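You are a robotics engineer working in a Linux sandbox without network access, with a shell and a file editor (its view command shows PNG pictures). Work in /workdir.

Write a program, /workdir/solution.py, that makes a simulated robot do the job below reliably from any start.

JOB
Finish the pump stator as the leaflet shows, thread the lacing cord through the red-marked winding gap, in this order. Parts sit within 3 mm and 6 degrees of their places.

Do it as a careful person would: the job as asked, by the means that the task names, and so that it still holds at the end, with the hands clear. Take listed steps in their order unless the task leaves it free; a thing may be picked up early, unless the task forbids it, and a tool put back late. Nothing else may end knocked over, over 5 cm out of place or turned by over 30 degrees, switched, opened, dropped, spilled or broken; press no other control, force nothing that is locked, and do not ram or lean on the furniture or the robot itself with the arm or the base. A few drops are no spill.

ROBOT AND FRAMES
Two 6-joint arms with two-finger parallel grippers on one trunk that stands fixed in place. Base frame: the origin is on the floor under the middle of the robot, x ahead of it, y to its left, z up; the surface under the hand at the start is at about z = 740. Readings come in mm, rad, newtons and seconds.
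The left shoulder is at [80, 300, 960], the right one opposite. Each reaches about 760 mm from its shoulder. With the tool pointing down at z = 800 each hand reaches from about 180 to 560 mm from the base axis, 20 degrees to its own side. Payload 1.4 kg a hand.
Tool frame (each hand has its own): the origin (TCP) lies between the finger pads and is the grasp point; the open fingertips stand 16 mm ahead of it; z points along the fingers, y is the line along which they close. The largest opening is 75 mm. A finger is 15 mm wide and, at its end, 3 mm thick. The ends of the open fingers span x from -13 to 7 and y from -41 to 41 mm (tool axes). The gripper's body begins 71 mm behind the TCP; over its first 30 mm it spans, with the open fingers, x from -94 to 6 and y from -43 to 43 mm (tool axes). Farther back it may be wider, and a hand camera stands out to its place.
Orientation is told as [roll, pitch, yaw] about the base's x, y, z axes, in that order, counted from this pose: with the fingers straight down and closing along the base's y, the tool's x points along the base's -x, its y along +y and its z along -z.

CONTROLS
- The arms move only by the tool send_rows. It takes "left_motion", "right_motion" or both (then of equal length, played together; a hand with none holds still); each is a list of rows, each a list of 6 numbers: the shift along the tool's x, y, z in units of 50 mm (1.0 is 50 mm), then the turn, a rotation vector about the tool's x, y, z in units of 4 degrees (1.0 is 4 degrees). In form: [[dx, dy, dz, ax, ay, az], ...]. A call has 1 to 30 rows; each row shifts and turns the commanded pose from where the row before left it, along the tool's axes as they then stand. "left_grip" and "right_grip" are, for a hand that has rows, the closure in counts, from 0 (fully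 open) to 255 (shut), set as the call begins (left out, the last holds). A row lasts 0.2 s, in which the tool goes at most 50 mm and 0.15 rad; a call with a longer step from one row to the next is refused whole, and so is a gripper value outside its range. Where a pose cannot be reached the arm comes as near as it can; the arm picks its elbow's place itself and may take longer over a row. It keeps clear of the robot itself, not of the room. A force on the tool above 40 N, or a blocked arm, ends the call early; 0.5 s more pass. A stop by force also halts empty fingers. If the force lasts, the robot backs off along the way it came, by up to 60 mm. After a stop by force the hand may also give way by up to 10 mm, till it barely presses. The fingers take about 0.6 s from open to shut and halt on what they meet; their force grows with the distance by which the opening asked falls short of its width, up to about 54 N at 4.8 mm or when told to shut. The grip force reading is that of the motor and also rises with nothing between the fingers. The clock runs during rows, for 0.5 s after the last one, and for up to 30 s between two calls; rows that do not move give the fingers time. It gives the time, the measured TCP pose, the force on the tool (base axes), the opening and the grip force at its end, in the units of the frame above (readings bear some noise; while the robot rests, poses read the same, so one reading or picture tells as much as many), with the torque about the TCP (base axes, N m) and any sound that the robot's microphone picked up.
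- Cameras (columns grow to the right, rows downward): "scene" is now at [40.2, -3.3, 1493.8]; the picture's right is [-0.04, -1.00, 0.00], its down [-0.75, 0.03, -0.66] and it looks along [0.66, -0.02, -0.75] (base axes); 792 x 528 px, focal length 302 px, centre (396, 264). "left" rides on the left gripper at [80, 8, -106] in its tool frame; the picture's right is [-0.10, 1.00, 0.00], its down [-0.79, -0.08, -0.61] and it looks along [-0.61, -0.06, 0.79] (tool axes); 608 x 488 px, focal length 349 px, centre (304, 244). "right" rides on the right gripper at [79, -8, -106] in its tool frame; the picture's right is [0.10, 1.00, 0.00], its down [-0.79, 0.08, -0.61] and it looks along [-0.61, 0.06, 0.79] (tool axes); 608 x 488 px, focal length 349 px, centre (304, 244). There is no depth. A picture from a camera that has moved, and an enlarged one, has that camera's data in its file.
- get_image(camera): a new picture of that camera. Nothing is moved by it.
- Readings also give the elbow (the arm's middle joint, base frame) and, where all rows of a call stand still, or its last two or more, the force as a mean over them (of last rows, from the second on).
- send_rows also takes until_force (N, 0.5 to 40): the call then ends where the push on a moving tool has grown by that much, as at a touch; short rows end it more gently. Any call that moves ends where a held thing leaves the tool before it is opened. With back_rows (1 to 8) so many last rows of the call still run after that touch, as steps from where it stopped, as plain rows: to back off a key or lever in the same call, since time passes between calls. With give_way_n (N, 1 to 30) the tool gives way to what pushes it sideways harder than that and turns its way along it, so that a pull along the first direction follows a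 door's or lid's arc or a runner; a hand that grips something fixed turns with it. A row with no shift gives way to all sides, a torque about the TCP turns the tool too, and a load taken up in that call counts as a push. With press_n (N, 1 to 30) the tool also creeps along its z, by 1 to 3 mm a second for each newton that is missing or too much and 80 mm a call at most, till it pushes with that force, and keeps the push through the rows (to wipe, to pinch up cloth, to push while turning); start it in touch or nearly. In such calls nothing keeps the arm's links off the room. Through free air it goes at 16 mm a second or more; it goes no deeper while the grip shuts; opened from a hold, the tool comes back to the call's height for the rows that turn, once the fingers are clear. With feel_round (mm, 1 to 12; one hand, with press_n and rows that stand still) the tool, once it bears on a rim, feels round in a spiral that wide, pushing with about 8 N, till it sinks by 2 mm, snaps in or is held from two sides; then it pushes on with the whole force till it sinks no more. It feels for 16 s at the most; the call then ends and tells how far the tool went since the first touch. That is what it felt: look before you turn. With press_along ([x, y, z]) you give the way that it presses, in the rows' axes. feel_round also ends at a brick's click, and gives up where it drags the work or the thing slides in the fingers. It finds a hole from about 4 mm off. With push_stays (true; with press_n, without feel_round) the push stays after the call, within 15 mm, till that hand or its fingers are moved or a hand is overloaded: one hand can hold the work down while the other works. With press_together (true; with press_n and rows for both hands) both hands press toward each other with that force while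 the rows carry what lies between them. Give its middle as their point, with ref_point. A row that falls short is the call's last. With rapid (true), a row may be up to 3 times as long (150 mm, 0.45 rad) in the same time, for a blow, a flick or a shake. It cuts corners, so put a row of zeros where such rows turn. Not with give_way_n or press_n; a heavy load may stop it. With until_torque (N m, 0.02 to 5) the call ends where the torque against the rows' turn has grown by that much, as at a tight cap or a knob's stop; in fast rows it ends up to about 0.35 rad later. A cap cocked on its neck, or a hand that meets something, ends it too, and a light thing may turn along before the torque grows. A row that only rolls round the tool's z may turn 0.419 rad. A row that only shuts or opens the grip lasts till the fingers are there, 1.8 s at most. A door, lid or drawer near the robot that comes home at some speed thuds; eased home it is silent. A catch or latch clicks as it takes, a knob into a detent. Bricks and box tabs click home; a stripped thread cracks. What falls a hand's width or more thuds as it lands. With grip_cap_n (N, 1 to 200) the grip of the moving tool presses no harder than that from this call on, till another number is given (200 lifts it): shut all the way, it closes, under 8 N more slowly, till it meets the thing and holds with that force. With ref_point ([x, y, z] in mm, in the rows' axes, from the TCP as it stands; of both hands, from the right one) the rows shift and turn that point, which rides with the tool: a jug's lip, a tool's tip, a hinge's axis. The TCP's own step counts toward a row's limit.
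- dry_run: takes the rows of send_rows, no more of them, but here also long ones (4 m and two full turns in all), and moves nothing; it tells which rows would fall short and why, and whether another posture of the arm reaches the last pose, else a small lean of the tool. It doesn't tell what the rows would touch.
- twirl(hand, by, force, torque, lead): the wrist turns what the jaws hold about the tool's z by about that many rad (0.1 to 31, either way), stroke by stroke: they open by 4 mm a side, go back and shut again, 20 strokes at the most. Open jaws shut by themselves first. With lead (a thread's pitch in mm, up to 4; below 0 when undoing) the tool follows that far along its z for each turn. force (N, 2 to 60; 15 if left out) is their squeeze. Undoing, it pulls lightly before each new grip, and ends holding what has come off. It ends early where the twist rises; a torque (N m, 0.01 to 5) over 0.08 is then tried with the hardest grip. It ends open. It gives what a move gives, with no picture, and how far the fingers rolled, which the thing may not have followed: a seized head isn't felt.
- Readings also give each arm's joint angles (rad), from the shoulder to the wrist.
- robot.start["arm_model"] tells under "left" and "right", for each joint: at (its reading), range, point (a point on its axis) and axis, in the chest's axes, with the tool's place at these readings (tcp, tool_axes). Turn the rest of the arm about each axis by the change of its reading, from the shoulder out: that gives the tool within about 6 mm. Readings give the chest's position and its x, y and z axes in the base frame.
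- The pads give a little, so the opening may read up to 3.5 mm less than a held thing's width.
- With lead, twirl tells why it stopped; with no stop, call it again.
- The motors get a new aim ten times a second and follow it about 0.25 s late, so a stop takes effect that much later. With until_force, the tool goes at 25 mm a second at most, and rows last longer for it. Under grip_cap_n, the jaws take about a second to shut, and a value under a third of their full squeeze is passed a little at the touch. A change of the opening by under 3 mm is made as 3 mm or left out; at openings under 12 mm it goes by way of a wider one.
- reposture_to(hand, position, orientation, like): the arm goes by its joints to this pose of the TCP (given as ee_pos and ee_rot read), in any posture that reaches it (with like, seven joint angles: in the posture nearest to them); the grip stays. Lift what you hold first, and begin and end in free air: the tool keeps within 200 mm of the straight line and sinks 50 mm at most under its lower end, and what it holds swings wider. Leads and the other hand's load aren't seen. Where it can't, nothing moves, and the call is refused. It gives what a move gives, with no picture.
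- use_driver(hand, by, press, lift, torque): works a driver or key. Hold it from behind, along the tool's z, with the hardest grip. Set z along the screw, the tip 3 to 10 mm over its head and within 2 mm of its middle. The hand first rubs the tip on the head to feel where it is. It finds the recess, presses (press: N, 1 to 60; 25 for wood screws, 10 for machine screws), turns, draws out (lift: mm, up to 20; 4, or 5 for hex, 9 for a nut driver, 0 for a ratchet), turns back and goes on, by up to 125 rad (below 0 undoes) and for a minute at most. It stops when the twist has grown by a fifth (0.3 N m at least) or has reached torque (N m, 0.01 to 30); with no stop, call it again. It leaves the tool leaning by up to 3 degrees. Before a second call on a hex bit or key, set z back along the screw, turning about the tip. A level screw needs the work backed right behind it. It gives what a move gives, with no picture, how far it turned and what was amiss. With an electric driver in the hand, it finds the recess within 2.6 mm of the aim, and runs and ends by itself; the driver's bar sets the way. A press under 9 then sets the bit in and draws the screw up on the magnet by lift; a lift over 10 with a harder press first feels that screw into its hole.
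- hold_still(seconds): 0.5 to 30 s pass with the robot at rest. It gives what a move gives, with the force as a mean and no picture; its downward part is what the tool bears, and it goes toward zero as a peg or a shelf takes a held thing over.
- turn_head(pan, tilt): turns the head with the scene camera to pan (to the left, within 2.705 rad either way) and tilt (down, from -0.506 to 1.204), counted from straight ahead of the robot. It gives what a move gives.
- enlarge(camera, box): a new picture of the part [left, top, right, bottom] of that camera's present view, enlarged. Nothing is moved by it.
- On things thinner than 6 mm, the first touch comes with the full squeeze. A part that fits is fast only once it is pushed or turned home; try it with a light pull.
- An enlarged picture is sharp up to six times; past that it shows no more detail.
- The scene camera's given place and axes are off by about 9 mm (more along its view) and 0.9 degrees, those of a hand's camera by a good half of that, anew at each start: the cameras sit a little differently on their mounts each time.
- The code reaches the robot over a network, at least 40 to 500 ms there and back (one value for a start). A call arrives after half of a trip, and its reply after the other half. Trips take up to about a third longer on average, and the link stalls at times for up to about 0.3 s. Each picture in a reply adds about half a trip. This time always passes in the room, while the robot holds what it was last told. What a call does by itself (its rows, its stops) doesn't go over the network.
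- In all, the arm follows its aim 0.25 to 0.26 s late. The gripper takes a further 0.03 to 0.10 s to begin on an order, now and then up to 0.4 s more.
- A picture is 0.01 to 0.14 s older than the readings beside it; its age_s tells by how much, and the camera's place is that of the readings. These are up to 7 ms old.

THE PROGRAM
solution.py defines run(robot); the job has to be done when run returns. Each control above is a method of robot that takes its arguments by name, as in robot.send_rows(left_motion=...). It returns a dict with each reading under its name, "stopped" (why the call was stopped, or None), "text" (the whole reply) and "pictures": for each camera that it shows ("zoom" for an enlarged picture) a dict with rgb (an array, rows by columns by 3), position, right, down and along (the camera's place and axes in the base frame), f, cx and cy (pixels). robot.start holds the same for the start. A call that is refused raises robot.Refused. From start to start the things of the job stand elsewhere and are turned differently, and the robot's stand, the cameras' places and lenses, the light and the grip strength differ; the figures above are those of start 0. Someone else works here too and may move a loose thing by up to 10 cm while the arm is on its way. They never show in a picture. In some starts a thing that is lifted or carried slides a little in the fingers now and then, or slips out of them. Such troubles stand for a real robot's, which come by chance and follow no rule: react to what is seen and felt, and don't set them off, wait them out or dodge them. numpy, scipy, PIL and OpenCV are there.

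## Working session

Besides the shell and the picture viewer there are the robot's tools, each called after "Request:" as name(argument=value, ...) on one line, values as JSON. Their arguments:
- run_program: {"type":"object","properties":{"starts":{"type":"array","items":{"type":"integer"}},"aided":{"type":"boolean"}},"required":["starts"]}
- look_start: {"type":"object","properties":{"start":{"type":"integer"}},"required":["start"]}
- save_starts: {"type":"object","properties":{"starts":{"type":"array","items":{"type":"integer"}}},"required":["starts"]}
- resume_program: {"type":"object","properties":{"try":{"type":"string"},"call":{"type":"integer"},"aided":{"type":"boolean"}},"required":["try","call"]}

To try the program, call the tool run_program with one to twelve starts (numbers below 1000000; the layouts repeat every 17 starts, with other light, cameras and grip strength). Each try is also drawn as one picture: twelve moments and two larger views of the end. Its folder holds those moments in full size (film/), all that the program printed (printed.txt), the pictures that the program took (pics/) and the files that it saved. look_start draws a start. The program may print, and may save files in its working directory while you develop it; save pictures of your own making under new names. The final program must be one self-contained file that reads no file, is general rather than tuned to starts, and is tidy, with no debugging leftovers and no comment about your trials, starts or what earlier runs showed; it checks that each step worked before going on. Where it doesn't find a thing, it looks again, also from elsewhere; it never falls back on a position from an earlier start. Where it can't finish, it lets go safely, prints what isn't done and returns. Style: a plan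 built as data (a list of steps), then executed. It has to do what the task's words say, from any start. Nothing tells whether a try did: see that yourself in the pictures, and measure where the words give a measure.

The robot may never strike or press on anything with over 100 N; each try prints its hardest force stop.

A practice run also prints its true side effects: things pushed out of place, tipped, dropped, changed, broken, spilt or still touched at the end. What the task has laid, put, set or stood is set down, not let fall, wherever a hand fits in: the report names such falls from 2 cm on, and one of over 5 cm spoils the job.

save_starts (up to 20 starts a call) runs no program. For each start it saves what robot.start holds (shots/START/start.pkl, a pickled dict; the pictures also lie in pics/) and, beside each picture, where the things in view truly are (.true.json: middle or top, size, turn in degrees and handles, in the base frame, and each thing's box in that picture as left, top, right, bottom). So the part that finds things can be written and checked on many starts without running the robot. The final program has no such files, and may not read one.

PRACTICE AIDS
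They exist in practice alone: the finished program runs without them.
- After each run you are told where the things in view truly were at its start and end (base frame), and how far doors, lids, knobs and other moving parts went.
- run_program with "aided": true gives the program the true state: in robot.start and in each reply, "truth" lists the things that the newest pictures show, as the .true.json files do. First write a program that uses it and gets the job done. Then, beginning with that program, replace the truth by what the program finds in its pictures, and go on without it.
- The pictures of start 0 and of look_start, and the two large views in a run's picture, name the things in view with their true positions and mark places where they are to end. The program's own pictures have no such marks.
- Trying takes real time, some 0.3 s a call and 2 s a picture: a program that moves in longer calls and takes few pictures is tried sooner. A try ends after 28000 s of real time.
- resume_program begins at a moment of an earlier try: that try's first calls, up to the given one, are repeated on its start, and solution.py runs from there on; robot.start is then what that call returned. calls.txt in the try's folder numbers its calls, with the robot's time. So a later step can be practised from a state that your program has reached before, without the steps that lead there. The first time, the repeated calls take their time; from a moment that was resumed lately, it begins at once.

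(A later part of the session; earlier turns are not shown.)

```bash
cd /workdir/dev; cat bench.py eyes.py
```

```text
from arm import *

# ---------------------------------------------------------------- the bench: what stands where, and ways round it


class Bench:
    """Everything is told in the stator's frame."""

    WALL = 125.0
    PARKED = np.radians([35, 5, 88, 87, 0, 0])
    DETOURS = ((50, 0), (25, 50), (110, 20), (70, 110), (190, 50), (0, 70), (150, 160))

    def __init__(self, robot):
        self.robot = robot
        self.arms = [Arm(robot, "left"), Arm(robot, "right")]
        self.arms[0].partner, self.arms[1].partner = self.arms[::-1]
        self.calibration = Calibration(self.arms)
        self.stator = Stator()
        self.parts, self.racks = [], {}
        self.chance = np.random.default_rng(0)

    def parked(self, arm):
        return self.PARKED * (arm.gripper.side, 1, 1, 1, 1, 1)

    @property
    def boxes(self):
        """The middles and half sizes of the boxes that make up the racks."""
        return [box for rack in self.racks.values() for box in rack]

    @property
    def holder(self):
        return next((arm for arm in self.arms if arm.held), None)

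    def standing(self, without=()):
        away = [*without, *(arm.held for arm in self.arms)]
        return [part for part in self.parts if part not in away and not part.lost]

    def gap(self, balls, without=()):
        """From these balls to the nearest thing on the bench, as far as that is under 30 mm."""
        points, radii = balls[:, :3], balls[:, 3]
        gap = min(30, (np.minimum(points[:, 2] - BENCH, self.WALL - points[:, 0]) - radii).min())
        things = [(self.stator.distance, HERE, np.zeros(3), (97, 97, 95))] if self.stator not in without else []
        things += [(part.distance, part.T, part.middle, part.half + 2) for part in self.standing(without)]
        things += [(None, HERE, *box) for box in self.boxes]
        for measure, T, middle, half in things:
            near = (np.abs(points - apply(T, middle)) - np.abs(T[:3, :3]) @ half).max(1) < gap + radii
            if near.any():
                local = apply(inv(T), points[near])
                gap = min(gap, ((measure(local) if measure else box_distance(local, middle, half)) - radii[near]).min())
        return gap

    def clearance(self, arm, joints, opening=None, without=(), carrying=True):
        """The least gap between this arm, in this posture, and the things on the bench."""
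        opening = arm.opening if opening is None else opening
        T, balls = arm.balls(joints, opening, carrying)
        gap = self.gap(balls, without)
        if arm.held and carrying:
            gap = min(gap, arm.held.CORD - np.linalg.norm(apply(T @ arm.in_hand, Z * arm.held.LENGTH) - Stator.KNOT))
        spots = np.vstack([self.stator.spots] + [apply(part.T, part.spots) for part in self.standing(without)
                                                 if np.linalg.norm(part.centre - T[:3, 3]) < 200])
        return min(gap, arm.gripper.distance(apply(inv(T), spots), opening).min() - 1.5)

    def elbow_room(self, arm, joints, others=None, openings=None):
        """The least gap between the two arms."""
        other = arm.partner
        sides = list(zip((arm, other), (joints, other.joints if others is None else others),
                         openings or (arm.opening, other.opening)))
        gaps = []
        for first, second in (sides, sides[::-1]):
            balls = first[0].balls(*first[1:], carrying=openings is None)[1]
            gaps.append((second[0].distance(balls[:, :3], *second[1:]) - balls[:, 3]).min())
        return min(gaps)

    def route(self, arm, goal):
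        """A short clear way by the joints from where the arm is told to be to the goal, or None."""
        start = arm.told + arm.offsets
        gap = min(14, 0.7 * min(self.clearance(arm, start), self.clearance(arm, goal)) - 0.5)
        room = min(25, 0.7 * min(self.elbow_room(arm, start), self.elbow_room(arm, goal)) - 0.5)
        tools = [shift(Z * lift) @ arm.linkage.tool(end) @ shift(-Z * back) for end in (start, goal) for lift, back in self.DETOURS]
        tools = np.array(tools + [nudged(T, self.chance.normal(0, spread(35, 20))) for T in tools * 8])
        stops = np.vstack([start, goal, self.parked(arm), arm.joints_for(tools)[arm.spare(tools) > 2]])
        lengths = np.abs((stops[:, None] - stops) * (3, 3, 2, 1, 1, 0.5)).max(-1) + 0.3

        def free(joints):
            return self.clearance(arm, joints) > gap and self.elbow_room(arm, joints) > room

        queue, done = [(lengths[0, 1], 0, [0])], set()
        for _ in range(1500):
            while queue and queue[0][2][-1] in done:
                heapq.heappop(queue)
            if not queue:
                break
            _, length, way = heapq.heappop(queue)
            if way[1:] and not free(stops[way[-1]]):
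                done.add(way[-1])
            elif not way[1:] or all(map(free, self.chance.permutation(arm.swing(*stops[way[-2:]], 12)))):
                if way[-1] == 1:
                    log("route", way, _, gap, room)
                    return [joints for a, b in zip(stops[way], stops[way[1:]]) for joints in arm.swing(a, b) + [b]][:-1]
                done.add(way[-1])
                for k, step in enumerate(lengths[way[-1]]):
                    heapq.heappush(queue, (length + step + (k != 1) * 1.5 * lengths[k, 1], length + step, way + [k]))
        return None

    def park(self, arm):
        self.travel(arm, self.parked(arm))

    def withdraw(self, arm):
        """Take a hand away from whatever it is near, by the roomiest straight way."""
        if self.clearance(arm, arm.joints) > 15 and self.elbow_room(arm, arm.joints) > 25:
            return
        back, outward = -arm.tool[:3, 2], unit(arm.tool[:3, 3] * (1, 1, 0))

        def room(way):
            tools = np.array([shift(way * distance) @ arm.tool for distance in range(5, 56, 10)])
            gaps = [min(self.clearance(arm, joints), self.elbow_room(arm, joints), 8) for joints in arm.joints_for(tools)]
            return sum(gaps) + min(arm.spare(tools).min(), 0)

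        way = max((Z, back, unit(Z + back), outward, unit(Z - outward)), key=room)
        arm.glide(shift(way * 55) @ arm.tool, 6)

    def travel(self, arm, goal, opening=None, insist=True):
        """Take the arm to these joint angles, sending the other arm aside if it is in the way."""
        other = arm.partner
        if opening is None and np.abs(arm.told + arm.offsets - goal).max() < 0.01:
            return
        movable = insist and not other.held and np.abs(other.joints - self.parked(other)).max() > 0.1
        path = None if movable and self.elbow_room(arm, goal) < 70 else self.route(arm, goal)
        if path is None and movable:
            self.travel(other, self.parked(other), insist=False)
            path = self.route(arm, goal)
        if path is None:
            raise Unreachable(f"no clear way for the {arm.name} arm")
        arm.untrim()
        if not arm.follow(path + [goal] * 4, opening):
            raise Trouble(f"the {arm.name} arm was stopped: {arm.stopped}")
from bench import *

# ---------------------------------------------------------------- looking


class Eyes(Bench):
    AREA = np.array([(-125, 0, BENCH), (235, 560, 50)])

    def photo(self, arm, point, span):
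        """A picture that covers span mm round the point, from an arm's camera or (None) the head's."""
        T, (f, size) = (arm.camera, arm.lens) if arm else (self.head, self.head_lens)
        local = apply(inv(T), point)
        half = size / 2 / np.clip(size[1] * local[2] / (span * f), 1, 6)
        middle = np.clip(size / 2 + f * local[:2] / max(local[2], 1), half, size - half)
        box = [float(value) for value in (*(middle - half), *(middle + half))]
        view = View(self.robot.enlarge(camera=arm.name if arm else "scene", box=box)["pictures"]["zoom"], T)
        view.arm = arm
        return view

    def screen(self, view, target):
        """Tell the view what may stand in front of the target."""
        view.screens = [self.solid_for(view.arm, view.T, target)]
        return view

    def solid_for(self, watcher, camera, target, other=None):
        """What may hide the target from an arm's camera, with the other arm as it stands or in the posture given."""
        def solid(points):
            inside = np.zeros(len(points), bool)
            if target is not self.stator:
                near = (np.abs(points) < 96).all(1)
                inside[near] = self.stator.solid(points[near]) | (self.stator.lead_distance(points[near]) < 0.7)
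            boxes = [(part.T, part.middle, part.half + 1.5) for part in self.parts if part is not target and not part.lost]
            for T, middle, half in boxes + [(HERE, *box) for box in self.boxes]:
                if np.linalg.norm(apply(T, middle) - points[0]) < 200:
                    inside |= (np.abs(apply(inv(T), points) - middle) < half).all(1)
            for arm in self.arms:
                if arm is watcher:
                    local = apply(arm.mount @ inv(camera), points)
                    near = (np.abs(local - (-40, 0, -35)) < (55, 65, 56)).all(1)
                    inside[near] |= arm.gripper.distance(local[near], arm.opening) < 0.8
                else:
                    inside |= arm.distance(points, arm.joints if other is None else other, arm.opening) < 2.5
            return inside
        return solid

    def sight_stator(self, view, tries=1):
        """Set a hand camera's picture right by the stator in it, and learn from that. Gives the fit's covariance."""
        arm = view.arm
        doubt = np.diag(spread(1.5, 0.3) ** 2)
        if not arm.trimmed:
            doubt = 3 * doubt + 2 * self.calibration.doubt(arm, np.zeros(3))
        fit = locate(self.stator, [self.screen(view, self.stator)], HERE, doubt, tries)
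        log("stator", arm.name, fit.share, fit.count, twist_to(HERE, fit.T), view=view, items=[(self.stator, fit.T)])
        if fit.count < 20 or fit.share < np.interp(fit.count, (20, 60, 120), (0.8, 0.5, 0.4)):
            return None
        seen = inv(view.T) @ fit.T
        if not arm.trimmed and fit.count > 60:
            self.calibration.learn(arm, seen, fit.covariance)
        arm.trim(inv(arm.camera @ seen))
        view.T = arm.camera
        return fit.covariance

    def vantages(self, arm, point, elevations, distances, count=8000):
        """Camera poses and their joint angles, drawn at random, that show the point clear of the arm's own fingers."""
        def draw(*spans):
            return self.chance.uniform(*np.transpose(spans), (count, len(spans)))

        looks = Rotation.from_euler("ZYZ", draw((-180, 180), np.add(elevations, 90), (-180, 180)), degrees=True)
        cameras = np.tile(HERE, (count, 1, 1))
        cameras[:, :3, :3] = (looks * Rotation.from_euler("XY", draw((-22, -17), (-22, 22)), degrees=True)).as_matrix()
        cameras[:, :3, 3] = point - looks.apply(Z) * draw(distances)
        cameras = cameras[arm.spare(cameras @ inv(arm.mount)) > 12]
        return cameras, arm.joints_for(cameras @ inv(arm.mount))

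    def shown(self, arm, camera, points, target, other=None):
        """The share of the points that this arm's camera would see from there."""
        local = apply(inv(camera), points)
        framed = (np.abs(local[:, :2]) < local[:, 2:] * arm.lens[1] / arm.lens[0] / 2.2).all(1)
        return (framed & ~hidden(points, camera[:3, 3], self.solid_for(arm, camera, target, other))).mean()

    @staticmethod
    def nearness(arm):
        return lambda sights, postures: np.abs(postures - arm.joints).max(1)

    def vantage(self, arm, points, target, cost, elevations, distances, others=(), stay=False):
        """A cheap posture that shows the points and keeps clear of the other arm in these postures."""
        cameras, postures = self.vantages(arm, points.mean(0), elevations, distances)
        if stay and np.linalg.norm(points.mean(0) - arm.camera[:3, 3]) < distances[1] + 30:
            cameras, postures = np.r_[[arm.camera], cameras], np.r_[[arm.told + arm.offsets], postures]
        options = []
        for k in np.argsort(cost(unit(points.mean(0) - cameras[:, :3, 3]), postures))[:1500]:
            if all(self.elbow_room(arm, postures[k], other) > 35 for other in others) and self.clearance(arm, postures[k], 25) > 18:
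                options.append((self.shown(arm, cameras[k], points, target, *others[:1]) - len(options) / 200, k))
                if options[-1][0] > 0.85 or len(options) > 40:
                    break
        if not options:
            log("no vantage", arm.name)
            raise Unreachable(f"the {arm.name} camera has no place to look from")
        log("vantage", arm.name, max(options)[0], len(options), cameras[max(options)[1]][:3, 3] - points.mean(0))
        return postures[max(options)[1]]

    def find_mount(self, arm):
        """Find where the camera sits on its hand from the open fingers in its picture."""
        R = arm.mount[:3, :3]
        doubt = np.diag(spread(1, 0.5) ** 2)
        doubt[:3, :3] = R @ np.diag([5.0, 5.0, 9.0]) ** 2 @ R.T
        view = self.photo(arm, apply(arm.tool, (0, 0, -5)), 125)
        view.T = arm.mount
        fit = locate(Fingers(arm.opening), [view], HERE, doubt, 24, 5)
        log("mount", arm.name, fit.share, twist_to(HERE, fit.T), view=view, items=[(Fingers(arm.opening), fit.T)])
        if fit.share > 0.75:
            self.calibration.set_mount(arm, inv(fit.T) @ arm.mount, fit.covariance)
        return fit.share > 0.75

    def find_stator(self):
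        """Find the copper ring in the head's picture, then the whole stator in an enlarged one."""
        picture = self.robot.get_image(camera="scene")["pictures"]["scene"]
        view = View(picture)
        self.head, self.head_lens = view.told, (view.f, view.size)
        grid = np.stack(np.meshgrid(np.arange(300, 800, 4.0), np.arange(-450, 450, 4.0), 740 - BENCH + 25), -1)[:, :, 0]
        radius = 4 * np.hypot(*np.meshgrid(np.arange(-25, 26), np.arange(-25, 26)))
        ring, beside = np.abs(radius - 60) < 9, (radius < 35) | (np.abs(radius - 89) < 9)
        copper = sample(view.log, view.project(grid)[0]) @ np.float32(COPPER)
        score = cv2.filter2D(copper, -1, ring / ring.sum() - beside / beside.sum())
        peaks = np.argwhere(score == cv2.dilate(score, np.ones((25, 25), np.uint8)))
        for peak in sorted(map(tuple, peaks), key=lambda peak: -score[peak])[:2]:
            view = self.photo(None, grid[peak], 240)
            for yaw in (0, 0, 7, -7, 15, -15):
                guess = shift(grid[peak] - Z * 25) @ turn(Z, yaw)
                fit = locate(self.stator, [view], guess, np.r_[9, 9, 9, np.radians([1, 1, 2])], 20)
                log("scene", fit.share, fit.count, fit.T[:3, 3], view=view, items=[(self.stator, fit.T)])
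                if fit.share > 0.55:
                    self.head = inv(fit.T) @ view.told
                    middle = view.at_height(view.project(fit.T[:3, 3])[0], 740 - BENCH)
                    self.calibration.move_base(inv(shift(middle) @ turn(Z, np.degrees(rotvec(fit.T[:3, :3])[2]) / 2)))
                    return True
        return False

    def calibrate(self, arm, sightings=4):
        """Look at the stator from several unlike postures to learn the arm's errors."""
        options = [joints for joints in self.vantages(arm, Z * 15, (38, 65), (210, 300))[1]
                   if arm.linkage.tool(joints)[2, 3] > 135][:60]
        visited, good = [], 0
        for _ in range(sightings + 4):
            usable = [joints for joints in options if self.clearance(arm, joints) > 25]
            if visited:
                joints = max(usable, key=lambda joints: min(np.linalg.norm(joints - old) for old in visited))
            else:
                joints = min(usable, key=lambda joints: np.abs(joints[4:]).sum())
            visited.append(joints)
            self.travel(arm, joints, 0)
            good += self.sight_stator(self.photo(arm, Z * 15, 190 if good else 260), 30 if good < 3 else 10) is not None
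            if good == sightings:
                return
        raise Trouble(f"the {arm.name} camera could not find the stator")

    def search(self, kind, view, poses, floor, keep):
        """Rated fits of this kind of part, posed like one of these but anywhere on the bench; nothing shows under floor."""
        shape, slopes, guesses = kind(HERE), slopes_of(view, kind.CUE), []
        view.screens = [lambda points: points[:, 2] < floor]
        for T, column in itertools.product(poses, np.linspace(0.1, 0.9, 5)):
            centre = apply(T, shape.middle)
            middle = view.at_height(view.size * (column, 0.5), centre[2])
            here = shift(middle - centre) @ T
            edges = moved(here, shape.edges(apply(inv(here), view.T[:3, 3])))
            edges = edges[(edges[:, 2] > floor + 1) & (edges[:, 9:] == kind.CUE).all(1)]
            guesses += [(score, middle + way, shift(way) @ here) for score, way in scan(view, slopes, edges, middle, 4)
                        if score > 0.2 and (np.abs(middle + way - self.AREA[0]) < self.AREA[1]).all()]
        centres = np.reshape([centre for _, centre, _ in guesses], (-1, 3))
        behind = hidden(centres, view.T[:3, 3], lambda points: (np.hypot(points[:, 0], points[:, 1]) < 80) & (points[:, 2] < 35))
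        rated = []
        for score, centre, T in sorted(itertools.compress(guesses, ~behind), key=lambda guess: -guess[0]):
            if len(rated) < keep and sum(np.linalg.norm(apply(fit.T, shape.middle) - centre) < 15 for _, fit in rated) < 4:
                fit = refine(shape, [view], T, np.r_[6, 6, 1.2, np.radians([1.5, 1.5, 5])], (5, 4, 3, 2))
                rated.append((score * fit.share, fit))
        return sorted(rated, key=lambda sighting: -sighting[0])

    def overviews(self, *rounds):
        """Pictures of places on the bench; each round of places is shown by the head's camera and then by the hands'."""
        for places in rounds:
            points = [np.r_[place, BENCH + 15] for place in places]
            for arm in self.arms:
                if not arm.held:
                    self.park(arm)
            yield from (self.photo(None, point, 240) for point in points)
            for point in points:
                arm = min(self.arms, key=lambda arm: np.linalg.norm(arm.linkage.root[:3, 3] - point))
                with contextlib.suppress(Unreachable):
                    self.travel(arm, self.vantage(arm, point[None], None, self.nearness(arm), (55, 85), (280, 360)))
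                    yield self.photo(arm, point, 240)

    def survey(self, wanted):
        """Find the parts that stand in their racks; wanted tells how many there are of each kind."""
        sightings, self.parts = {kind: [] for kind in wanted}, []
        places = [(x, y) for x in (-60, -230, 60) for y in (235, -230, -430, 430, 0)]
        for view in self.overviews(places):
            found = []
            for kind, count in wanted.items():
                sightings[kind] += self.search(kind, view, [shift(0, 0, BENCH + kind.FOOT)], BENCH + kind.RACK, 24)
                log(kind.NAME, [(round(m, 2), fit.T[:3, 3].round()) for m, fit in sorted(sightings[kind], key=lambda s: -s[0])][:8])
                count += len(found)
                for merit, fit in sorted(sightings[kind], key=lambda sighting: -sighting[0]):
                    place = fit.T[:2, 3]
                    if len(found) < count and merit > kind.SURE and all(np.hypot(*(place - part.T[:2, 3])) > 20 for part in found):
                        found.append(kind(fit.T, racked=True))
            if len(found) == sum(wanted.values()):
                break
        else:
            raise Trouble("not all parts are to be seen")
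        self.parts = found
        self.racks = {family: [(np.r_[part.T[:2, 3], BENCH + part.RACK / 2], np.array([25, 28, part.RACK / 2]))
                               for part in found if isinstance(part, family)] for family in (Wedge, Separator, Sleeve)}
        first = max((middle * (1, 1, 0) for middle, _ in self.racks[Separator]), key=lambda place: place[1])
        self.racks[Separator] += [(first + middle + Z * BENCH, np.array(half)) for middle, half in Separator.RACK_END]

    def sightings(self, part):
        """Poses in which a part may be lying, each with the camera that saw it, searching outward from where it was."""
        place = part.centre[:2]
        grid = sorted(itertools.product((-240, -90, 60), range(-400, 401, 200)), key=lambda each: np.linalg.norm(each - place))
        poses = [shift(Z * (BENCH + 6)) @ turn(Z, yaw) @ part.lying(roll) for yaw in range(0, 180, 6) for roll in part.ROLLS]
        tried = [other.centre for other in self.standing([part])]
        for view in self.overviews([place], grid[:6], grid[6:]):
            fits = self.search(type(part), view, poses, BENCH, 16)
            log("lying", part.NAME, [(round(m, 2), round(f.merit, 2), apply(f.T, part.middle).round(), f.T[:3, 2].round(2)) for m, f in fits[:4]],
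                view=view, items=[(part, fit.T) for _, fit in fits[:1]])
            for rating, fit in fits:
                centre = apply(fit.T, part.middle)
                if rating > 0.2 and all(np.linalg.norm(centre - other) > 22 for other in tried):
                    tried.append(centre)
                    yield fit.T, view.T
```

```bash
cd /workdir/dev; cat grips.py
```

```text
from eyes import *

# ---------------------------------------------------------------- choosing grips


def scarce(margin, ample, weight):
    """The cost of a margin that is less than ample."""
    return weight * max(1 / margin - 1 / ample, 0)


class Hold:
    """A way to hold a part: the tool's pose in the part's frame, and the width between the pads."""

    def __init__(self, T, width, cost=0.0):
        self.T, self.width, self.cost = T, width, cost


def pinch(height, heading, tilt, bite):
    """The tool's pose with its fingertips bite mm beyond a part's middle line at this height."""
    return shift(Z * height) @ tool_axes(heading, tilt) @ shift(Z * (bite - Gripper.TIP))


def sheet_pinch(side, along, tilt, dip=7.0):
    """Pads on a separator's faces, coming from one side, their lowest corner dip mm under its top edge."""
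    slope = np.tan(np.radians(tilt))
    behind, ahead = min(17 - along, dip * slope), min(17 + along, dip / slope, 12 * np.cos(np.radians(tilt)))
    middle = along + (behind - ahead) / 2
    chord = shift(-X * Separator.RADIUS) @ station(side * np.degrees(middle / Separator.RADIUS), Separator.RADIUS)
    corner = shift(0, side * (along - middle), Separator.LENGTH - dip)
    return chord @ corner @ tool_axes(-90 * side, tilt) @ shift(-Gripper.FRONT, 0, -Gripper.TIP)


def level_pinch(kind, roll, along, tilt, dip, heading=0):
    """A hold on the sides of a lying part, the pads' lowest corner ahead of its middle and under its top by these mm."""
    height, width = np.roll(kind.HALF, roll // 90)
    tool = shift(along, 0, height - dip) @ tool_axes(heading, tilt) @ shift(-Gripper.FRONT, 0, -Gripper.TIP)
    return Hold(inv(kind.lying(roll)) @ tool, 2 * width, 10 / dip + 15 / (kind.LENGTH / 2 - abs(along)))


@functools.lru_cache(None)
def holds_for(kind):
    if kind is Wedge:
        holds = [Hold(pinch(59, 0, tilt, 5), 9, abs(tilt - 53) / 4) for tilt in (20, 35, 44, 47, 50, 53, 56, 59, 62, 65, 80)]
        holds += [Hold(pinch(31, 0, tilt, 5), 9, 2) for tilt in (70, 90, 110)]
        holds += [Hold(pinch(height, 0, 90, 1.2), 9, 8) for height in (31, 50)]
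    elif kind is Separator:
        holds = [Hold(sheet_pinch(side, along, tilt), 1, abs(tilt - 45) / 8 + abs(along) / 10)
                 for side in (-1, 1) for along in (-12, -4, 4, 11) for tilt in (26, 34, 42, 50, 58, 64, 70, 74, 78)]
    elif kind is Bodkin:
        holds = [level_pinch(kind, roll, along, tilt, dip) for roll, dips in ((0, (2.4, 3.5, 5)), (90, (3.2, 4.2)))
                 for dip in dips for tilt in (20, 26, 32, 38, 44, 50, 56) for along in (-22, -26)]
        holds += [level_pinch(kind, roll, along, tilt, dip, heading) for roll, dip in ((0, 2.4), (90, 4))
                  for along in (0, 16) for tilt in (0, 30) for heading in (0, 180)]
    else:
        holds = [Hold(pinch(41, 0, tilt, 5), 7.6, abs(tilt - 50) / 6) for tilt in range(35, 72, 5)]
        holds += [Hold(pinch(height, 0, 90, 3.5), 7.6, 8) for height in (8, 37)]
    return [Hold(S @ hold.T, hold.width, hold.cost) for S in kind.symmetries() for hold in holds]


class Seat:
    """Where a part belongs. Lifts are counted from its pose T along out, the way by which it comes in.

    It enters at STROKE, aimed within PLAY; ENTRY deeper it is within ASTRAY of the middle, unless it has gone past.
    It is let go between LEAST and DROP, and the hand goes back by RETREAT. FORCE tells that it bears on something.
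    ways are the poses, with their costs, in which it may be brought; rests are those in which it may then be found.
    The other hand's camera helps once it has been tried ALONE times.
    """

    ENTRY, ASTRAY, FORCE, RETREAT, LOOSE, ALONE = 8, 3.0, 3.5, 40, spread(0.8, 2), 0
    out, part, arm, watched = Z, None, None, False

    def over(self, way, lift):
        return shift(self.out * lift) @ way

    def find(self, views):
        """The pose in which these pictures show its part at rest, or None."""
        likely = sorted(self.rests, key=lambda T: -refine(self.part, views, T, self.LOOSE, (8, 4)).merit)[:8]
        fit = max((refine(self.part, views, T, self.LOOSE, (8, 5, 3, 2)) for T in likely), key=lambda fit: fit.merit)
        log("SEATED", fit.share, fit.count, twist_to(HERE, inv(self.T) @ fit.T))
        return fit.T if fit.share > 0.45 and fit.count >= 20 else None

    def remedy(self, part):
        """The way, the points and the goal of the push that sets the part right, if it needs one."""
        if self.offset(part.T)[0] > 2.8:
            return -Z, apply(part.T, level_ring(np.multiply(part.HALF, 0.7), part.LENGTH)), self.T
        return None

    def offset(self, T):
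        """The lift of this pose, and how far its middle line misses the mouth's middle."""
        lift = (T[:3, 3] - self.T[:3, 3]) @ self.out
        miss = apply(T, Z * max(self.STROKE - lift, 0)) - self.T[:3, 3]
        return lift, miss - miss @ self.out * self.out


class Slot(Seat):
    kind, STROKE, LEAST, DROP, PLAY, ALONE = Wedge, Wedge.LENGTH - Stator.WEDGE_REST, 27, 36, 1.0, 2

    def __init__(self, angle):
        self.name, self.T = f"slot wedge at {angle:g} degrees", station(angle, Stator.SLOT, -self.STROKE)
        self.ways = [(self.T, 0)]

    def find(self, views):
        """Seen across the bore, a wedge is an even dark red in front of the striped copper; find where that ends."""
        lifts = np.arange(-6, 45, 0.5)
        face = apply(self.T, [[(-Wedge.HALF[0], y, Wedge.LENGTH + lift) for y in np.linspace(-2.6, 2.6, 13)] for lift in lifts])
        tops = []
        for view in views:
            if unit(self.T[:3, 3] + Z * self.STROKE - view.T[:3, 3]) @ self.T[:3, 0] > 0.6 and view.shows(face[:16, 6]).all():
                colour = np.log(sample(view.plain, view.project(face)[0]) + 6)
                even = (colour.mean(2).std(1) < 0.2) & ((colour[..., 0] - colour[..., 1]).mean(1) > 0.7)
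                tops.append(lifts[np.argmin(even)])
        tops = [top for top in tops if top > -4]
        log("SEATED", tops)
        return self.over(self.T, max(min(tops) - 2, 0)) if tops else None


class Pocket(Seat):
    kind, STROKE, LEAST, DROP, PLAY = Separator, Stator.RING[3] - Stator.GROOVE_FLOOR, 0, 9, 1.0

    def __init__(self, angle):
        self.name, self.T = f"phase separator at {angle:g} degrees", station(angle, Stator.GROOVE, Stator.GROOVE_FLOOR)
        self.ways = [(self.T @ turn(Y, lean), lean / 2) for lean in range(0, 25, 4)]
        self.rests = [self.T @ shift(X * foot * Stator.GROOVE_PLAY) @ turn(Y, lean)
                      for foot, lean in ((0, 0), (-1, 0), (1, 0), (-1, 5), (-1, 10), (1, -5), (1, -10))]
        self.bias = -0.45

    def remedy(self, part):
        outward, along = self.T[:3, 0], self.T[:3, 1]
        lean, aside = outward @ part.T[:3, 2], along @ (part.centre - self.T[:3, 3])
        if abs(lean) > 0.07:
            way = -outward * np.sign(lean)
            goal = shift(way * 0.75 + outward * self.bias) @ self.T
            self.bias -= 0.6 * np.sign(lean)
            return way, apply(part.T, [part.on_sheet(angle, part.LENGTH - 6) for angle in (-6, 0, 6)]), goal
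        if abs(aside) > 2.3:
            rim = apply(part.T, [part.on_sheet(np.sign(along @ part.T[:3, 1] * aside) * part.SPAN, part.LENGTH - 8)])
            return unit(np.cross(rim[0], Z)) * np.sign(aside), rim, self.T
        return None


class Lead(Seat):
    STROKE, LEAST, DROP, PLAY = Stator.LEAD_TOP - Stator.COLLAR_TOP, 3, 18, 0.7

    def __init__(self, kind):
        self.name, self.kind = f"{kind.NAME} on its lead", kind
        self.T = station(Stator.LEADS[kind.COLOUR], Stator.LEAD, Stator.COLLAR_TOP)
        self.ways = [(self.T @ turn(Z, angle), 0) for angle in range(0, 360, 15)]
        self.rests = [self.over(self.T, lift) for lift in range(0, 30, 3)]


class Gap(Seat):
    """The bodkin's place in the marked gap, with its eye at the stack's rim."""

    kind, STROKE, LEAST, DROP, PLAY = Bodkin, Bodkin.LENGTH, 6, 21, 1.5
    ASTRAY, FORCE, RETREAT, LOOSE = 3.5, 7, 17, np.r_[2.5, 2.5, 0.4, np.radians([0.5, 0.5, 4])]

    def __init__(self):
        self.name, self.out = "bodkin in the marked gap", station(Stator.GAP)[:3, 0]
        self.T = station(Stator.GAP, Stator.OUTSIDE - Bodkin.LENGTH, 6.5) @ turn(Y, 90)
        self.ways = [(self.T @ turn(Z, roll), 0) for roll in range(0, 360, 90)]
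        neck = shift(self.out * Stator.SLOT)
        self.rests = [neck @ turn(Z, yaw) @ inv(neck) @ shift(-Z * drop) @ self.over(self.T, lift) @ turn(Z, roll)
                      for lift in range(-4, 27, 3) for roll, drop in ((0, 5), (90, 4), (180, 5)) for yaw in (0, -4.5, 4.5)]

    def remedy(self, part):
        return None


# The (arm, hold) pairs in turn, the pose that the last one leads to, the lift at which it lets go,
# and the part to begin with at its pose.
Chain = collections.namedtuple("Chain", "links way lift part start", defaults=(None, None, None))


class Planner(Eyes):
    """Finds a chain of holds, from hand to hand if need be, that takes a part into its seat."""

    GAPE, BACK_OFF, HOVER, APPROACH = 13.0, 35.0, 11.0, 40.0
    HANDOVER = 25.0

    def __init__(self, robot):
        super().__init__(robot)
        self.stances, self.meetings, self.finger_gaps = {}, {}, {}

    def room_at(self, arm, T, opening, part):
        return self.clearance(arm, arm.joints_for(T), opening, (part,), False)

    def delivery_cost(self, arm, hold, seat, way, part):
        """The cost of leading a part to this pose with this hold, and the lift at which to let it go."""
        mouth = seat.over(way, seat.STROKE)
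        gap = self.room_at(arm, seat.over(way, seat.DROP) @ hold.T, hold.width + 3, part)
        for lift in (0, self.HOVER) if gap > 0.3 else ():
            gap = min(gap, self.room_at(arm, seat.over(mouth, lift) @ hold.T, hold.width, part))
        unseen = hidden(mouth[None, :3, 3] + seat.out * 2, (mouth @ hold.T @ arm.mount)[:3, 3], self.stator.solid).any()
        options = [(np.inf, None)]
        for lift in np.arange(seat.DROP, seat.LEAST - 0.1, -3.0):
            T = seat.over(way, lift) @ hold.T
            gap = min(gap, self.room_at(arm, T, hold.width + 3, part)) if gap > 0.3 else gap
            if gap <= 0.3 or arm.spare(T) < 4:
                break
            options.append((8 * unseen + (lift - seat.LEAST) / 2 + scarce(gap, 3.8, 16), lift))
        return min(options, key=lambda option: option[0])

    def pick_poses(self, tool):
        return np.array([tool, tool @ shift(-Z * self.BACK_OFF), shift(Z * 45) @ tool])

    def pick_cost(self, arm, T, hold, part):
        gap = self.room_at(arm, T @ hold.T, hold.width, part)
        for tool in self.pick_poses(T @ hold.T)[:2] if gap > 0 else ():
            gap = min(gap, self.room_at(arm, tool, hold.width + self.GAPE, part))
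        return scarce(gap + 0.5, 6, 6) if gap > 0 else np.inf

    def handover_cost(self, giver, given, taken):
        gap = self.finger_gap(giver, given, giver.partner, taken)
        return scarce(gap, 12, 50) if gap > 3 and self.meeting(giver, given, taken) is not None else np.inf

    def finger_gap(self, giver, given, taker, taken):
        """The least gap between two hands that hold the same part, or come to it or leave it."""
        key = giver.name, given.T.tobytes(), taken.T.tobytes()
        if key not in self.finger_gaps:
            gaps = []
            for first, one, second, other in ((giver, given, taker, taken), (taker, taken, giver, given)):
                for back, gape in ((0, 0), (0, self.GAPE), (self.BACK_OFF / 2, self.GAPE)):
                    if min(gaps, default=1) > 0:
                        balls = first.gripper.balls(one.width + gape)[::2]
                        points = apply(inv(other.T) @ one.T @ shift(-Z * back), balls[:, :3])
                        gaps.append((second.gripper.distance(points, other.width) - balls[:, 3]).min())
            self.finger_gaps[key] = min(gaps)
        return self.finger_gaps[key]

    def meeting(self, giver, given, taken):
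        """A pose of the giver's tool, low over the bench's free middle, at which the other hand can take over."""
        key = giver.name, given.T.tobytes(), taken.T.tobytes()
        if key not in self.meetings:
            self.meetings[key] = self.find_meeting(giver, given, giver.partner, taken)
        return self.meetings[key]

    def find_meeting(self, giver, given, taker, taken):
        if giver.name not in self.stances:
            middle = (giver.linkage.root[:3, 3] + taker.linkage.root[:3, 3]) / 2
            tools = np.tile(HERE, (40000, 1, 1))
            tools[:, :3, :3] = Rotation.from_quat(self.chance.normal(size=(len(tools), 4))).as_matrix()
            tools[:, :3, 3] = self.chance.uniform((-230, middle[1] - 70, 10), (-130, middle[1] + 70, 150), (len(tools), 3))
            self.stances[giver.name] = tools[np.minimum(giver.spare(tools), giver.spare(tools @ shift(-Z * self.BACK_OFF))) > 20]
        tools = self.stances[giver.name]
        others = tools @ inv(given.T) @ taken.T
        spares = np.min([giver.spare(tools), taker.spare(others), taker.spare(others @ shift(-Z * self.BACK_OFF))], 0)
        merits = np.minimum(spares, 45) - tools[:, 2, 3] / 8
        openings = given.width + self.GAPE, taken.width + self.GAPE
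        for k in [k for k in np.argsort(-merits)[:25] if spares[k] > 14]:
            own, other = giver.joints_for(tools[k]), taker.joints_for(others[k])
            if (min(self.clearance(arm, joints, 25, carrying=False) for arm, joints in ((giver, own), (taker, other))) > 25
                    and self.elbow_room(giver, own, other, openings) > 1):
                return tools[k]
        return None

    def chain(self, seat, parts, holder=None):
        """The cheapest chain into the seat, searched backward; costly checks wait till their turn comes."""
        holds = {arm: holds_for(seat.kind) + [arm.hold] * (arm is holder) for arm in self.arms}
        queue, order, settled = [], itertools.count(), set()

        def offer(cost, chain, check=None):
            if cost < np.inf:
                heapq.heappush(queue, (cost, next(order), chain, check))

        ways = np.array([way for way, _ in seat.ways])
        for arm in self.arms:
            for hold in holds[arm]:
                spares = np.min([arm.spare(seat.over(ways, lift) @ hold.T) for lift in (seat.DROP, seat.STROKE + self.APPROACH)], 0)
                for (way, cost), spare in zip(seat.ways, spares):
                    if spare > 4 and abs((way @ hold.T)[2, 1]) < 0.5:
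                        offer(hold.cost + cost + scarce(spare, 45, 60), Chain([(arm, hold)], way), "delivery")
        while queue:
            cost, _, chain, check = heapq.heappop(queue)
            arm, hold = chain.links[0]
            if check == "pick":
                offer(cost + self.pick_cost(arm, chain.start, hold, chain.part), chain)
            elif chain.part:
                log("chain", cost, [(arm.name, holds[arm].index(hold)) for arm, hold in chain.links], chain.lift)
                return chain
            elif (arm, hold) in settled:
                continue
            elif check == "delivery":
                extra, lift = self.delivery_cost(arm, hold, seat, chain.way, holder and holder.held)
                offer(cost + extra, chain._replace(lift=lift))
            elif check == "handover":
                offer(cost + self.handover_cost(arm, hold, chain.links[1][1]), chain)
            else:
                settled.add((arm, hold))
                if arm is holder and hold is holder.hold:
                    offer(cost, chain._replace(part=holder.held))
                for part in [] if holder else parts:
                    for T in part.twins():
                        spare = arm.spare(self.pick_poses(T @ hold.T)).min()
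                        if spare > 6:
                            offer(cost + scarce(spare, 45, 60), chain._replace(part=part, start=T), "pick")
                for before in holds[arm.partner] if len(chain.links) < 4 else ():
                    if before.T[:3, 2] @ hold.T[:3, 2] < 0.2:
                        offer(cost + self.HANDOVER + before.cost,
                              chain._replace(links=[(arm.partner, before)] + chain.links), "handover")
        return None
```

```bash
cd /workdir/dev; cat hands.py
```

```text
from grips import *

# ---------------------------------------------------------------- taking hold of parts


class Hands(Planner):
    DRIFT = np.diag(spread(0.8, 0.4) ** 2)
    SNUG = np.r_[1.2, 0.4, 1.2, np.radians([1, 2, 1])]
    SLID = np.r_[5, 0.4, 5, np.radians([1.5, 10, 1.5])]

    def settle(self, arm, goal, tolerance, tries=5):
        """Bring the tool to the goal by its readings, but no deeper than what it bears on."""
        moving = arm.glide(goal)
        for _ in range(tries):
            miss = twist_to(arm.tool, goal)[:3]
            log("  settle", miss, arm.force)
            miss[2] *= miss[2] > 0 or arm.force[2] < 3.5
            if not moving or np.linalg.norm(miss * (1, 1, 0.7)) < tolerance:
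                break
            moving = arm.glide(shift(0.8 * miss) @ arm.aim)

    def lead(self, arm, carried, goal, way, step, force=3.5, steer=0.6):
        """Advance a pose that rides on the tool along this way to the goal; False if it bears on something first."""
        lag = max(arm.lag @ way, 0)
        for _ in range(30):
            here = arm.tool @ carried
            miss = twist_to(here, goal)
            ahead = miss[:3] @ way
            log("  lead", ahead, miss[:3] - ahead * way, "lag", arm.lag, arm.force)
            if ahead < 1.2:
                return True
            if -arm.force @ way > force or arm.lag @ way > lag + 12:
                break
            advance = min(ahead, max(ahead / 2, 2.5), step) * way + steer * (miss[:3] - ahead * way)
            turning = steer * miss[3:] * (np.linalg.norm(miss[3:]) > np.radians(1))
            if not arm.glide(nudged(here, np.r_[advance, turning]) @ inv(here) @ arm.aim, pause=2):
                break
        return False

    def exposed(self, part):
        """Points along a part that are not sunk in a rack, the stator or a hand."""
        points = apply(part.T, part.spine(0, part.LENGTH))
        covered = self.solid_for(None, HERE, part)(points)
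        return points if covered.all() else points[~covered]

    def look_at(self, arm, part, doubt, tries, least):
        """Find a part in a hand's own picture, as that arm's readings place it."""
        stray = np.sqrt(np.diag(doubt)[:3].max())
        view = self.screen(self.photo(arm, part.centre, part.LENGTH + 25 + 5 * stray), part)
        fit = locate(part, [view], part.T, doubt, tries)
        log("look", arm.name, part.NAME, fit.share, fit.count, twist_to(part.T, fit.T),
            np.sqrt(np.diag(fit.covariance))[:3] if fit.count else None, view=view, items=[(part, fit.T)])
        if fit.share < least or fit.count < 15:
            return None
        part.T = fit.T
        return fit

    def lookout(self, arm, part, tool, again):
        """A posture near this hold from which the part is seen from another side."""
        near = arm.joints_for(tool @ shift(-Z * self.BACK_OFF)) + self.chance.normal(0, 0.4 * again, 6)
        unwanted = np.array([unit(part.centre - (tool @ arm.mount)[:3, 3]), part.T[:3, 2]])
        others = [arm.partner.joints] if arm.partner.held else []
        alike = 0.8 if part.racked or others else 0.4

        def cost(sights, postures):
            return np.abs(postures - near) @ (2, 2, 1, 1, 1, 0.5) + 10 * np.maximum(np.abs(sights @ unwanted.T) - alike, 0).sum(1)

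        return self.vantage(arm, self.exposed(part), part, cost, (0 if others else 15, 70), (170, 240), others)

    def close_in(self, arm, part, hold, doubt, opening):
        """Steer a hand to just short of its hold on a part, by its own pictures."""
        before = part.centre
        for tries in (8, 24, 24):
            try:
                self.travel(arm, self.lookout(arm, part, part.T @ hold.T, tries > 8), opening)
            except Unreachable:
                self.travel(arm, arm.joints_for(part.T @ hold.T @ shift(-Z * self.BACK_OFF)), opening)
            fit = self.look_at(arm, part, np.diag(doubt ** 2) * tries / 8, tries, 0.45)
            if fit:
                break
        else:
            raise Trouble(f"the {part.NAME} is not to be seen in the other hand") if arm.partner.held else Lost(part)
        if part.racked and not arm.partner.held:
            self.move_rack(next(family for family in self.racks if isinstance(part, family)), part.centre - before, part)
        self.travel(arm, arm.joints_for(part.T @ hold.T @ shift(-Z * self.BACK_OFF)))
        self.settle(arm, part.T @ hold.T @ shift(-Z * 14), 2.5)
        self.look_at(arm, part, fit.covariance + 3 * self.DRIFT, 3, 0.35)

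    def grasp(self, arm, part, hold, doubt):
        opening = hold.width + self.GAPE
        self.close_in(arm, part, hold, doubt, opening)
        self.settle(arm, part.T @ hold.T, 1.2)
        astray = twist_to(HERE, inv(part.T @ hold.T) @ arm.tool)
        arm.rest(5, opening=0)
        log("closed", arm.opening, astray, arm.force)
        if not -3.5 < arm.opening - hold.width < 2 or arm.opening < min(hold.width - 2, 0.7):
            self.back_off(arm, opening)
            raise Trouble(f"the fingers missed the {part.NAME}")
        arm.keep(part, Hold(hold.T @ nudged(HERE, astray * (1, 0, 1, 0, 1, 0)), hold.width))

    def back_off(self, arm, opening):
        arm.held = None
        arm.rest(4, opening=opening)
        arm.glide(arm.aim @ shift(-Z * (self.BACK_OFF + 10)))

    def move_rack(self, family, way, without):
        """Where one part of a rack proves to stand elsewhere, so does the rest of that rack."""
        way = way * (1, 1, 0)
        self.racks[family] = [(middle + way, half) for middle, half in self.racks[family]]
        for part in self.standing([without]):
            if isinstance(part, family) and part.racked and not part.seated:
                part.T = shift(way) @ part.T

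    def slack(self, arm, doubt):
        """The covariance of the held part's pose for this doubt in the tool's frame."""
        lever = leverage(arm.tool, (arm.tool @ arm.in_hand)[:3, 3])
        return lever @ np.diag(doubt ** 2) @ lever.T

    def fit_held(self, arm, view):
        """Find the held part in its own hand's picture. Gives the covariance of its pose in the fingers, or None."""
        part, prior = arm.held, arm.tool @ inv(arm.hold.T)
        self.screen(view, part)
        fit = refine(part, [view], arm.tool @ arm.in_hand, self.slack(arm, self.SNUG), (8, 5, 3, 2), prior)
        if fit.share < 0.7:
            other = locate(part, [view], prior, self.slack(arm, self.SLID), 8, 2)
            log("  wide", other.share, other.count, twist_to(HERE, inv(prior) @ other.T))
            if other.share > max(fit.share + 0.25, 0.6) and other.count > 15:
                log("SLID")
                fit, arm.hold = other, Hold(inv(other.T) @ arm.tool, arm.hold.width)
        log("held", part.NAME, fit.share, fit.count, twist_to(HERE, inv(prior) @ fit.T), view=view, items=[(part, fit.T)])
        if fit.share < 0.3:
            return None
        arm.in_hand, part.T = inv(arm.tool) @ fit.T, fit.T
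        return fit.covariance

    def inspect(self, arm):
        """See how the held part sits in the fingers."""
        arm.held.T = arm.tool @ arm.in_hand
        self.fit_held(arm, self.photo(arm, arm.held.centre, arm.held.LENGTH + 40))

    def pick(self, chain):
        (arm, hold), part = chain.links[0], chain.part
        part.T = chain.start
        self.grasp(arm, part, hold, np.r_[7, 7, 2.5, np.radians([2, 2, 2])] if part.racked else spread(3.5, 2))
        part.seated = False
        arm.glide(shift(Z * 40) @ arm.aim, 6)
        self.inspect(arm)

    def hand_over(self, chain):
        (giver, given), (taker, taken) = chain.links[:2]
        part = giver.held
        self.travel(giver, giver.joints_for(self.meeting(giver, given, taken)))
        self.inspect(giver)
        if giver.hold is given:
            checkpoint(self, "meeting")
            self.grasp(taker, part, taken, spread(4, 2))
            self.back_off(giver, given.width + self.GAPE)
            self.inspect(taker)

    def sight_rests(self, view, trusted):
        """Make a hand camera's picture agree with the bodkin's rests, if it shows them; a trusted one tells where they are."""
        boxes = self.racks[Separator][-3:]
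        origin, stray = shift(boxes[1][0]), 7 if trusted else 4
        rests = Rests([(middle - origin[:3, 3], half) for middle, half in boxes])
        view.screens = [lambda points: np.any([(np.abs(points - middle) < half - 0.3).all(1) for middle, half in self.boxes], 0)]
        fit = locate(rests, [view], origin, np.r_[stray, stray, 3, np.radians([0.5, 0.5, 1])], 12, 5)
        log("rests", fit.share, fit.count, twist_to(origin, fit.T), view=view, items=[(rests, fit.T)])
        if fit.share > 0.55 and fit.count > 60:
            way = twist_to(origin, fit.T)[:3] * (trusted, trusted, 0)
            self.move_rack(Separator, way, None)
            view.T = shift(way) @ origin @ inv(fit.T) @ view.T

    def hovering(self, part, T):
        """The gap between a part at this pose and what it would rest on."""
        return self.gap(np.insert(apply(T, part.spots), 3, 0, 1), [part])

    def set_down(self, arm):
        """Lay the held part on a free spot of the bench; one that bears on something is let go where it is."""
        part = arm.held
        if self.hovering(part, arm.tool @ arm.in_hand) > 1:
            tools = [shift(x, y, 0) @ tool_axes(heading, 35)
                     for x, y, heading in itertools.product((-140, -180, -220), (0, 60, -60, 120, -120), (0, 40, -40))]
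            tools = [shift(Z * (BENCH + 15 - min(apply(T @ arm.in_hand, part.spots)[:, 2].min(), -20))) @ T for T in tools]
            tool = max(tools, key=lambda T: min(arm.spare(T), self.clearance(arm, arm.joints_for(T))))
            self.travel(arm, arm.joints_for(tool))
            self.lead(arm, HERE, shift(-Z * 25) @ tool, -Z, 4)
        self.back_off(arm, 25)

    def refit_lying(self, part, view, T, camera, doubt):
        """Fit a lying part, which another camera saw at T, trying all resting poses that look the same from there."""
        centre, axis = apply(T, part.middle), T[:3, 2]
        sight = unit(centre - camera[:3, 3])
        hinge = unit(np.cross(sight, axis))
        poses = [shift(centre + sight * depth) @ headed(turn(hinge, angle)[:3, :3] @ axis) @ inv(headed(axis)) @ shift(-centre) @ T
                 for depth in np.arange(-15, 16, 3.0) for angle in range(-32, 33, 4)]
        covariance = np.diag(doubt ** 2)
        covariance[:3, :3] += np.outer(sight, sight) * 6 ** 2
        covariance[3:, 3:] += np.outer(hinge, hinge) * np.radians(10) ** 2
        lever = leverage(shift(centre), T[:3, 3])
        resting = [each for each in poses if abs(self.hovering(part, each)) < 1.9]
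        return best_fit(part, [view], resting, 2.5 * doubt[0], T, lever @ covariance @ lever.T)

    def weigh(self, part, view, guesses, camera, doubt):
        """The best of these rated poses, which that camera gave, after a fit to another picture."""
        fits = [(merit, self.refit_lying(part, view, T, camera, doubt)) for merit, T in guesses]
        rated = [(merit + fit.merit + part.favour(view, fit.T), fit.T) for merit, fit in fits if fit.share > 0.35 and fit.count > 20]
        rated = sorted(rated, key=lambda guess: -guess[0])[:4]
        log("study", [(round(m, 2), round(f.merit, 2), round(f.share, 2), apply(f.T, part.middle).round(1), f.T[2, :3].round(2)) for m, f in fits],
            view=view, items=[(part, rated[0][1])] if rated else [])
        if not rated:
            raise Lost(part)
        return rated

    def study(self, part, camera):
        """Find out from two sides how a lying part lies; that camera has told roughly where."""
        arm = min(self.arms, key=lambda arm: np.linalg.norm(arm.linkage.root[:3, 3] - part.centre))
        guesses, doubt = [(0, part.T @ S) for S in part.LOOKALIKES], spread(3, 3)
        for elevations, trusted in (((65, 85), True), ((25, 40), False)):
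            def cost(sights, postures):
                return np.abs(postures - arm.joints).max(1) + 5 * np.abs(sights @ part.T[:3, 2])

            self.travel(arm, self.vantage(arm, self.exposed(part), part, cost, elevations, (170, 240)))
            view = self.photo(arm, part.centre, part.LENGTH + 70)
            self.sight_rests(view, trusted)
            guesses = self.weigh(part, self.screen(view, part), guesses, camera, doubt)
            part.T, camera, doubt = guesses[0][1], view.T, spread(1.2, 1.2)
        for _ in range(3):
            part.T = shift(-Z * np.clip(self.hovering(part, part.T), -1.2, 1.2)) @ part.T
        return part.T

    def find(self, part):
        """Search the bench for a lying part."""
        part.lost = True
        for T, camera in itertools.islice(self.sightings(part), 8):
            with contextlib.suppress(Lost, Unreachable):
                part.T = self.study(type(part)(T), camera)
                part.lost = part.racked = part.seated = False
                log_truth(part.NAME)
                return
        raise Lost(part)

    def touching(self, arm, tool, way, part, T):
        """Where the shut fingers, coming along this way toward a tool pose, first touch a part that stands at T."""
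        balls, tool = arm.gripper.balls(0), shift(-way * 20) @ tool
        for _ in range(12):
            gap = min((part.distance(apply(inv(T) @ tool, balls[:, :3])) - balls[:, 3]).min(),
                      arm.gripper.distance(apply(inv(tool) @ T, part.spots), 0).min())
            if gap < 0.2:
                break
            tool = shift(way * gap) @ tool
        return tool

    def fingering(self, part, points, way, tilts, stroke):
        """An arm and the two ends of a stroke of its shut fingers along this way, their leading corner near one of the points."""
        tools = []
        for heading, tilt, roll in itertools.product(range(0, 360, 15), tilts, range(-90, 91, 30)):
            axes = tool_axes(heading, tilt) @ turn(Z, roll)
            corners = apply(axes, Gripper.SHUT_TIP)
            leading = corners @ (way - Z / 2)
            tools += [shift(point - corners[leading > leading.max() - 2].mean(0)) @ axes for point in points]
        tools, options = np.array(tools), []
        for arm in self.arms:
            spares = np.min([arm.spare(shift(by) @ tools) for by in (Z * 35 - way * 5, way * 10)], 0)
            for k in self.chance.permutation(np.flatnonzero(spares > 6))[:200]:
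                if self.room_at(arm, tools[k], 0, part) > 0.5:
                    first, last = stroke(arm, tools[k])
                    gap = min(self.room_at(arm, T, 0, part) for T in (shift(Z * 35) @ first, first, last))
                    spare = min(spares[k], arm.spare(last))
                    if gap > 0.5 and spare > 4:
                        cost = scarce(gap, 5, 16) + scarce(spare, 45, 60) + apart(first, tools[k])[0] / 2 + 3 * first[2, 2]
                        options.append((cost, len(options), arm, first, last))
        if not options:
            raise Trouble(f"no finger reaches the {part.NAME}")
        log("fingering", len(options), min(options)[0], min(options)[2].name, min(options)[3][:3, 1:].T, twist_to(*min(options)[3:]))
        return min(options)[2:]

    def sweep_out(self, part):
        """Sweep a lying part that is hemmed in sideways into the open, with the shut fingertips."""
        level = unit(np.cross(Z, part.T[:3, 2]))
        way = max((level, -level), key=lambda way: sum(
            self.hovering(part, shift(way * distance + Z * (2 + distance / 4)) @ part.T) for distance in range(2, 29, 2)))
        points = apply(part.T, part.spine(part.LENGTH * 0.35, part.LENGTH * 0.5)[::2]) - way * 6
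        arm, first, last = self.fingering(part, np.vstack([points + Z * 3, points + Z * 6]), way, (0, 8, 16),
                                          lambda arm, tool: (tool, shift(way * 30) @ tool))
        hold = inv(part.T) @ first
        self.close_in(arm, part, Hold(hold, 0), spread(3.5, 2), 0)
        self.settle(arm, shift(Z * 3) @ part.T @ hold, 1.5)
        self.lead(arm, HERE, shift(-Z * 12) @ part.T @ hold, -Z, 3)
        log("swept from", view=self.photo(arm, part.centre, 100))
        arm.glide(last @ inv(first) @ arm.aim, 3)
        log("swept to", view=self.photo(arm, part.centre, 100))
        arm.glide(shift(Z * 45) @ arm.aim, 6)
        part.T, part.lost = shift(way * 22) @ part.T, True
```

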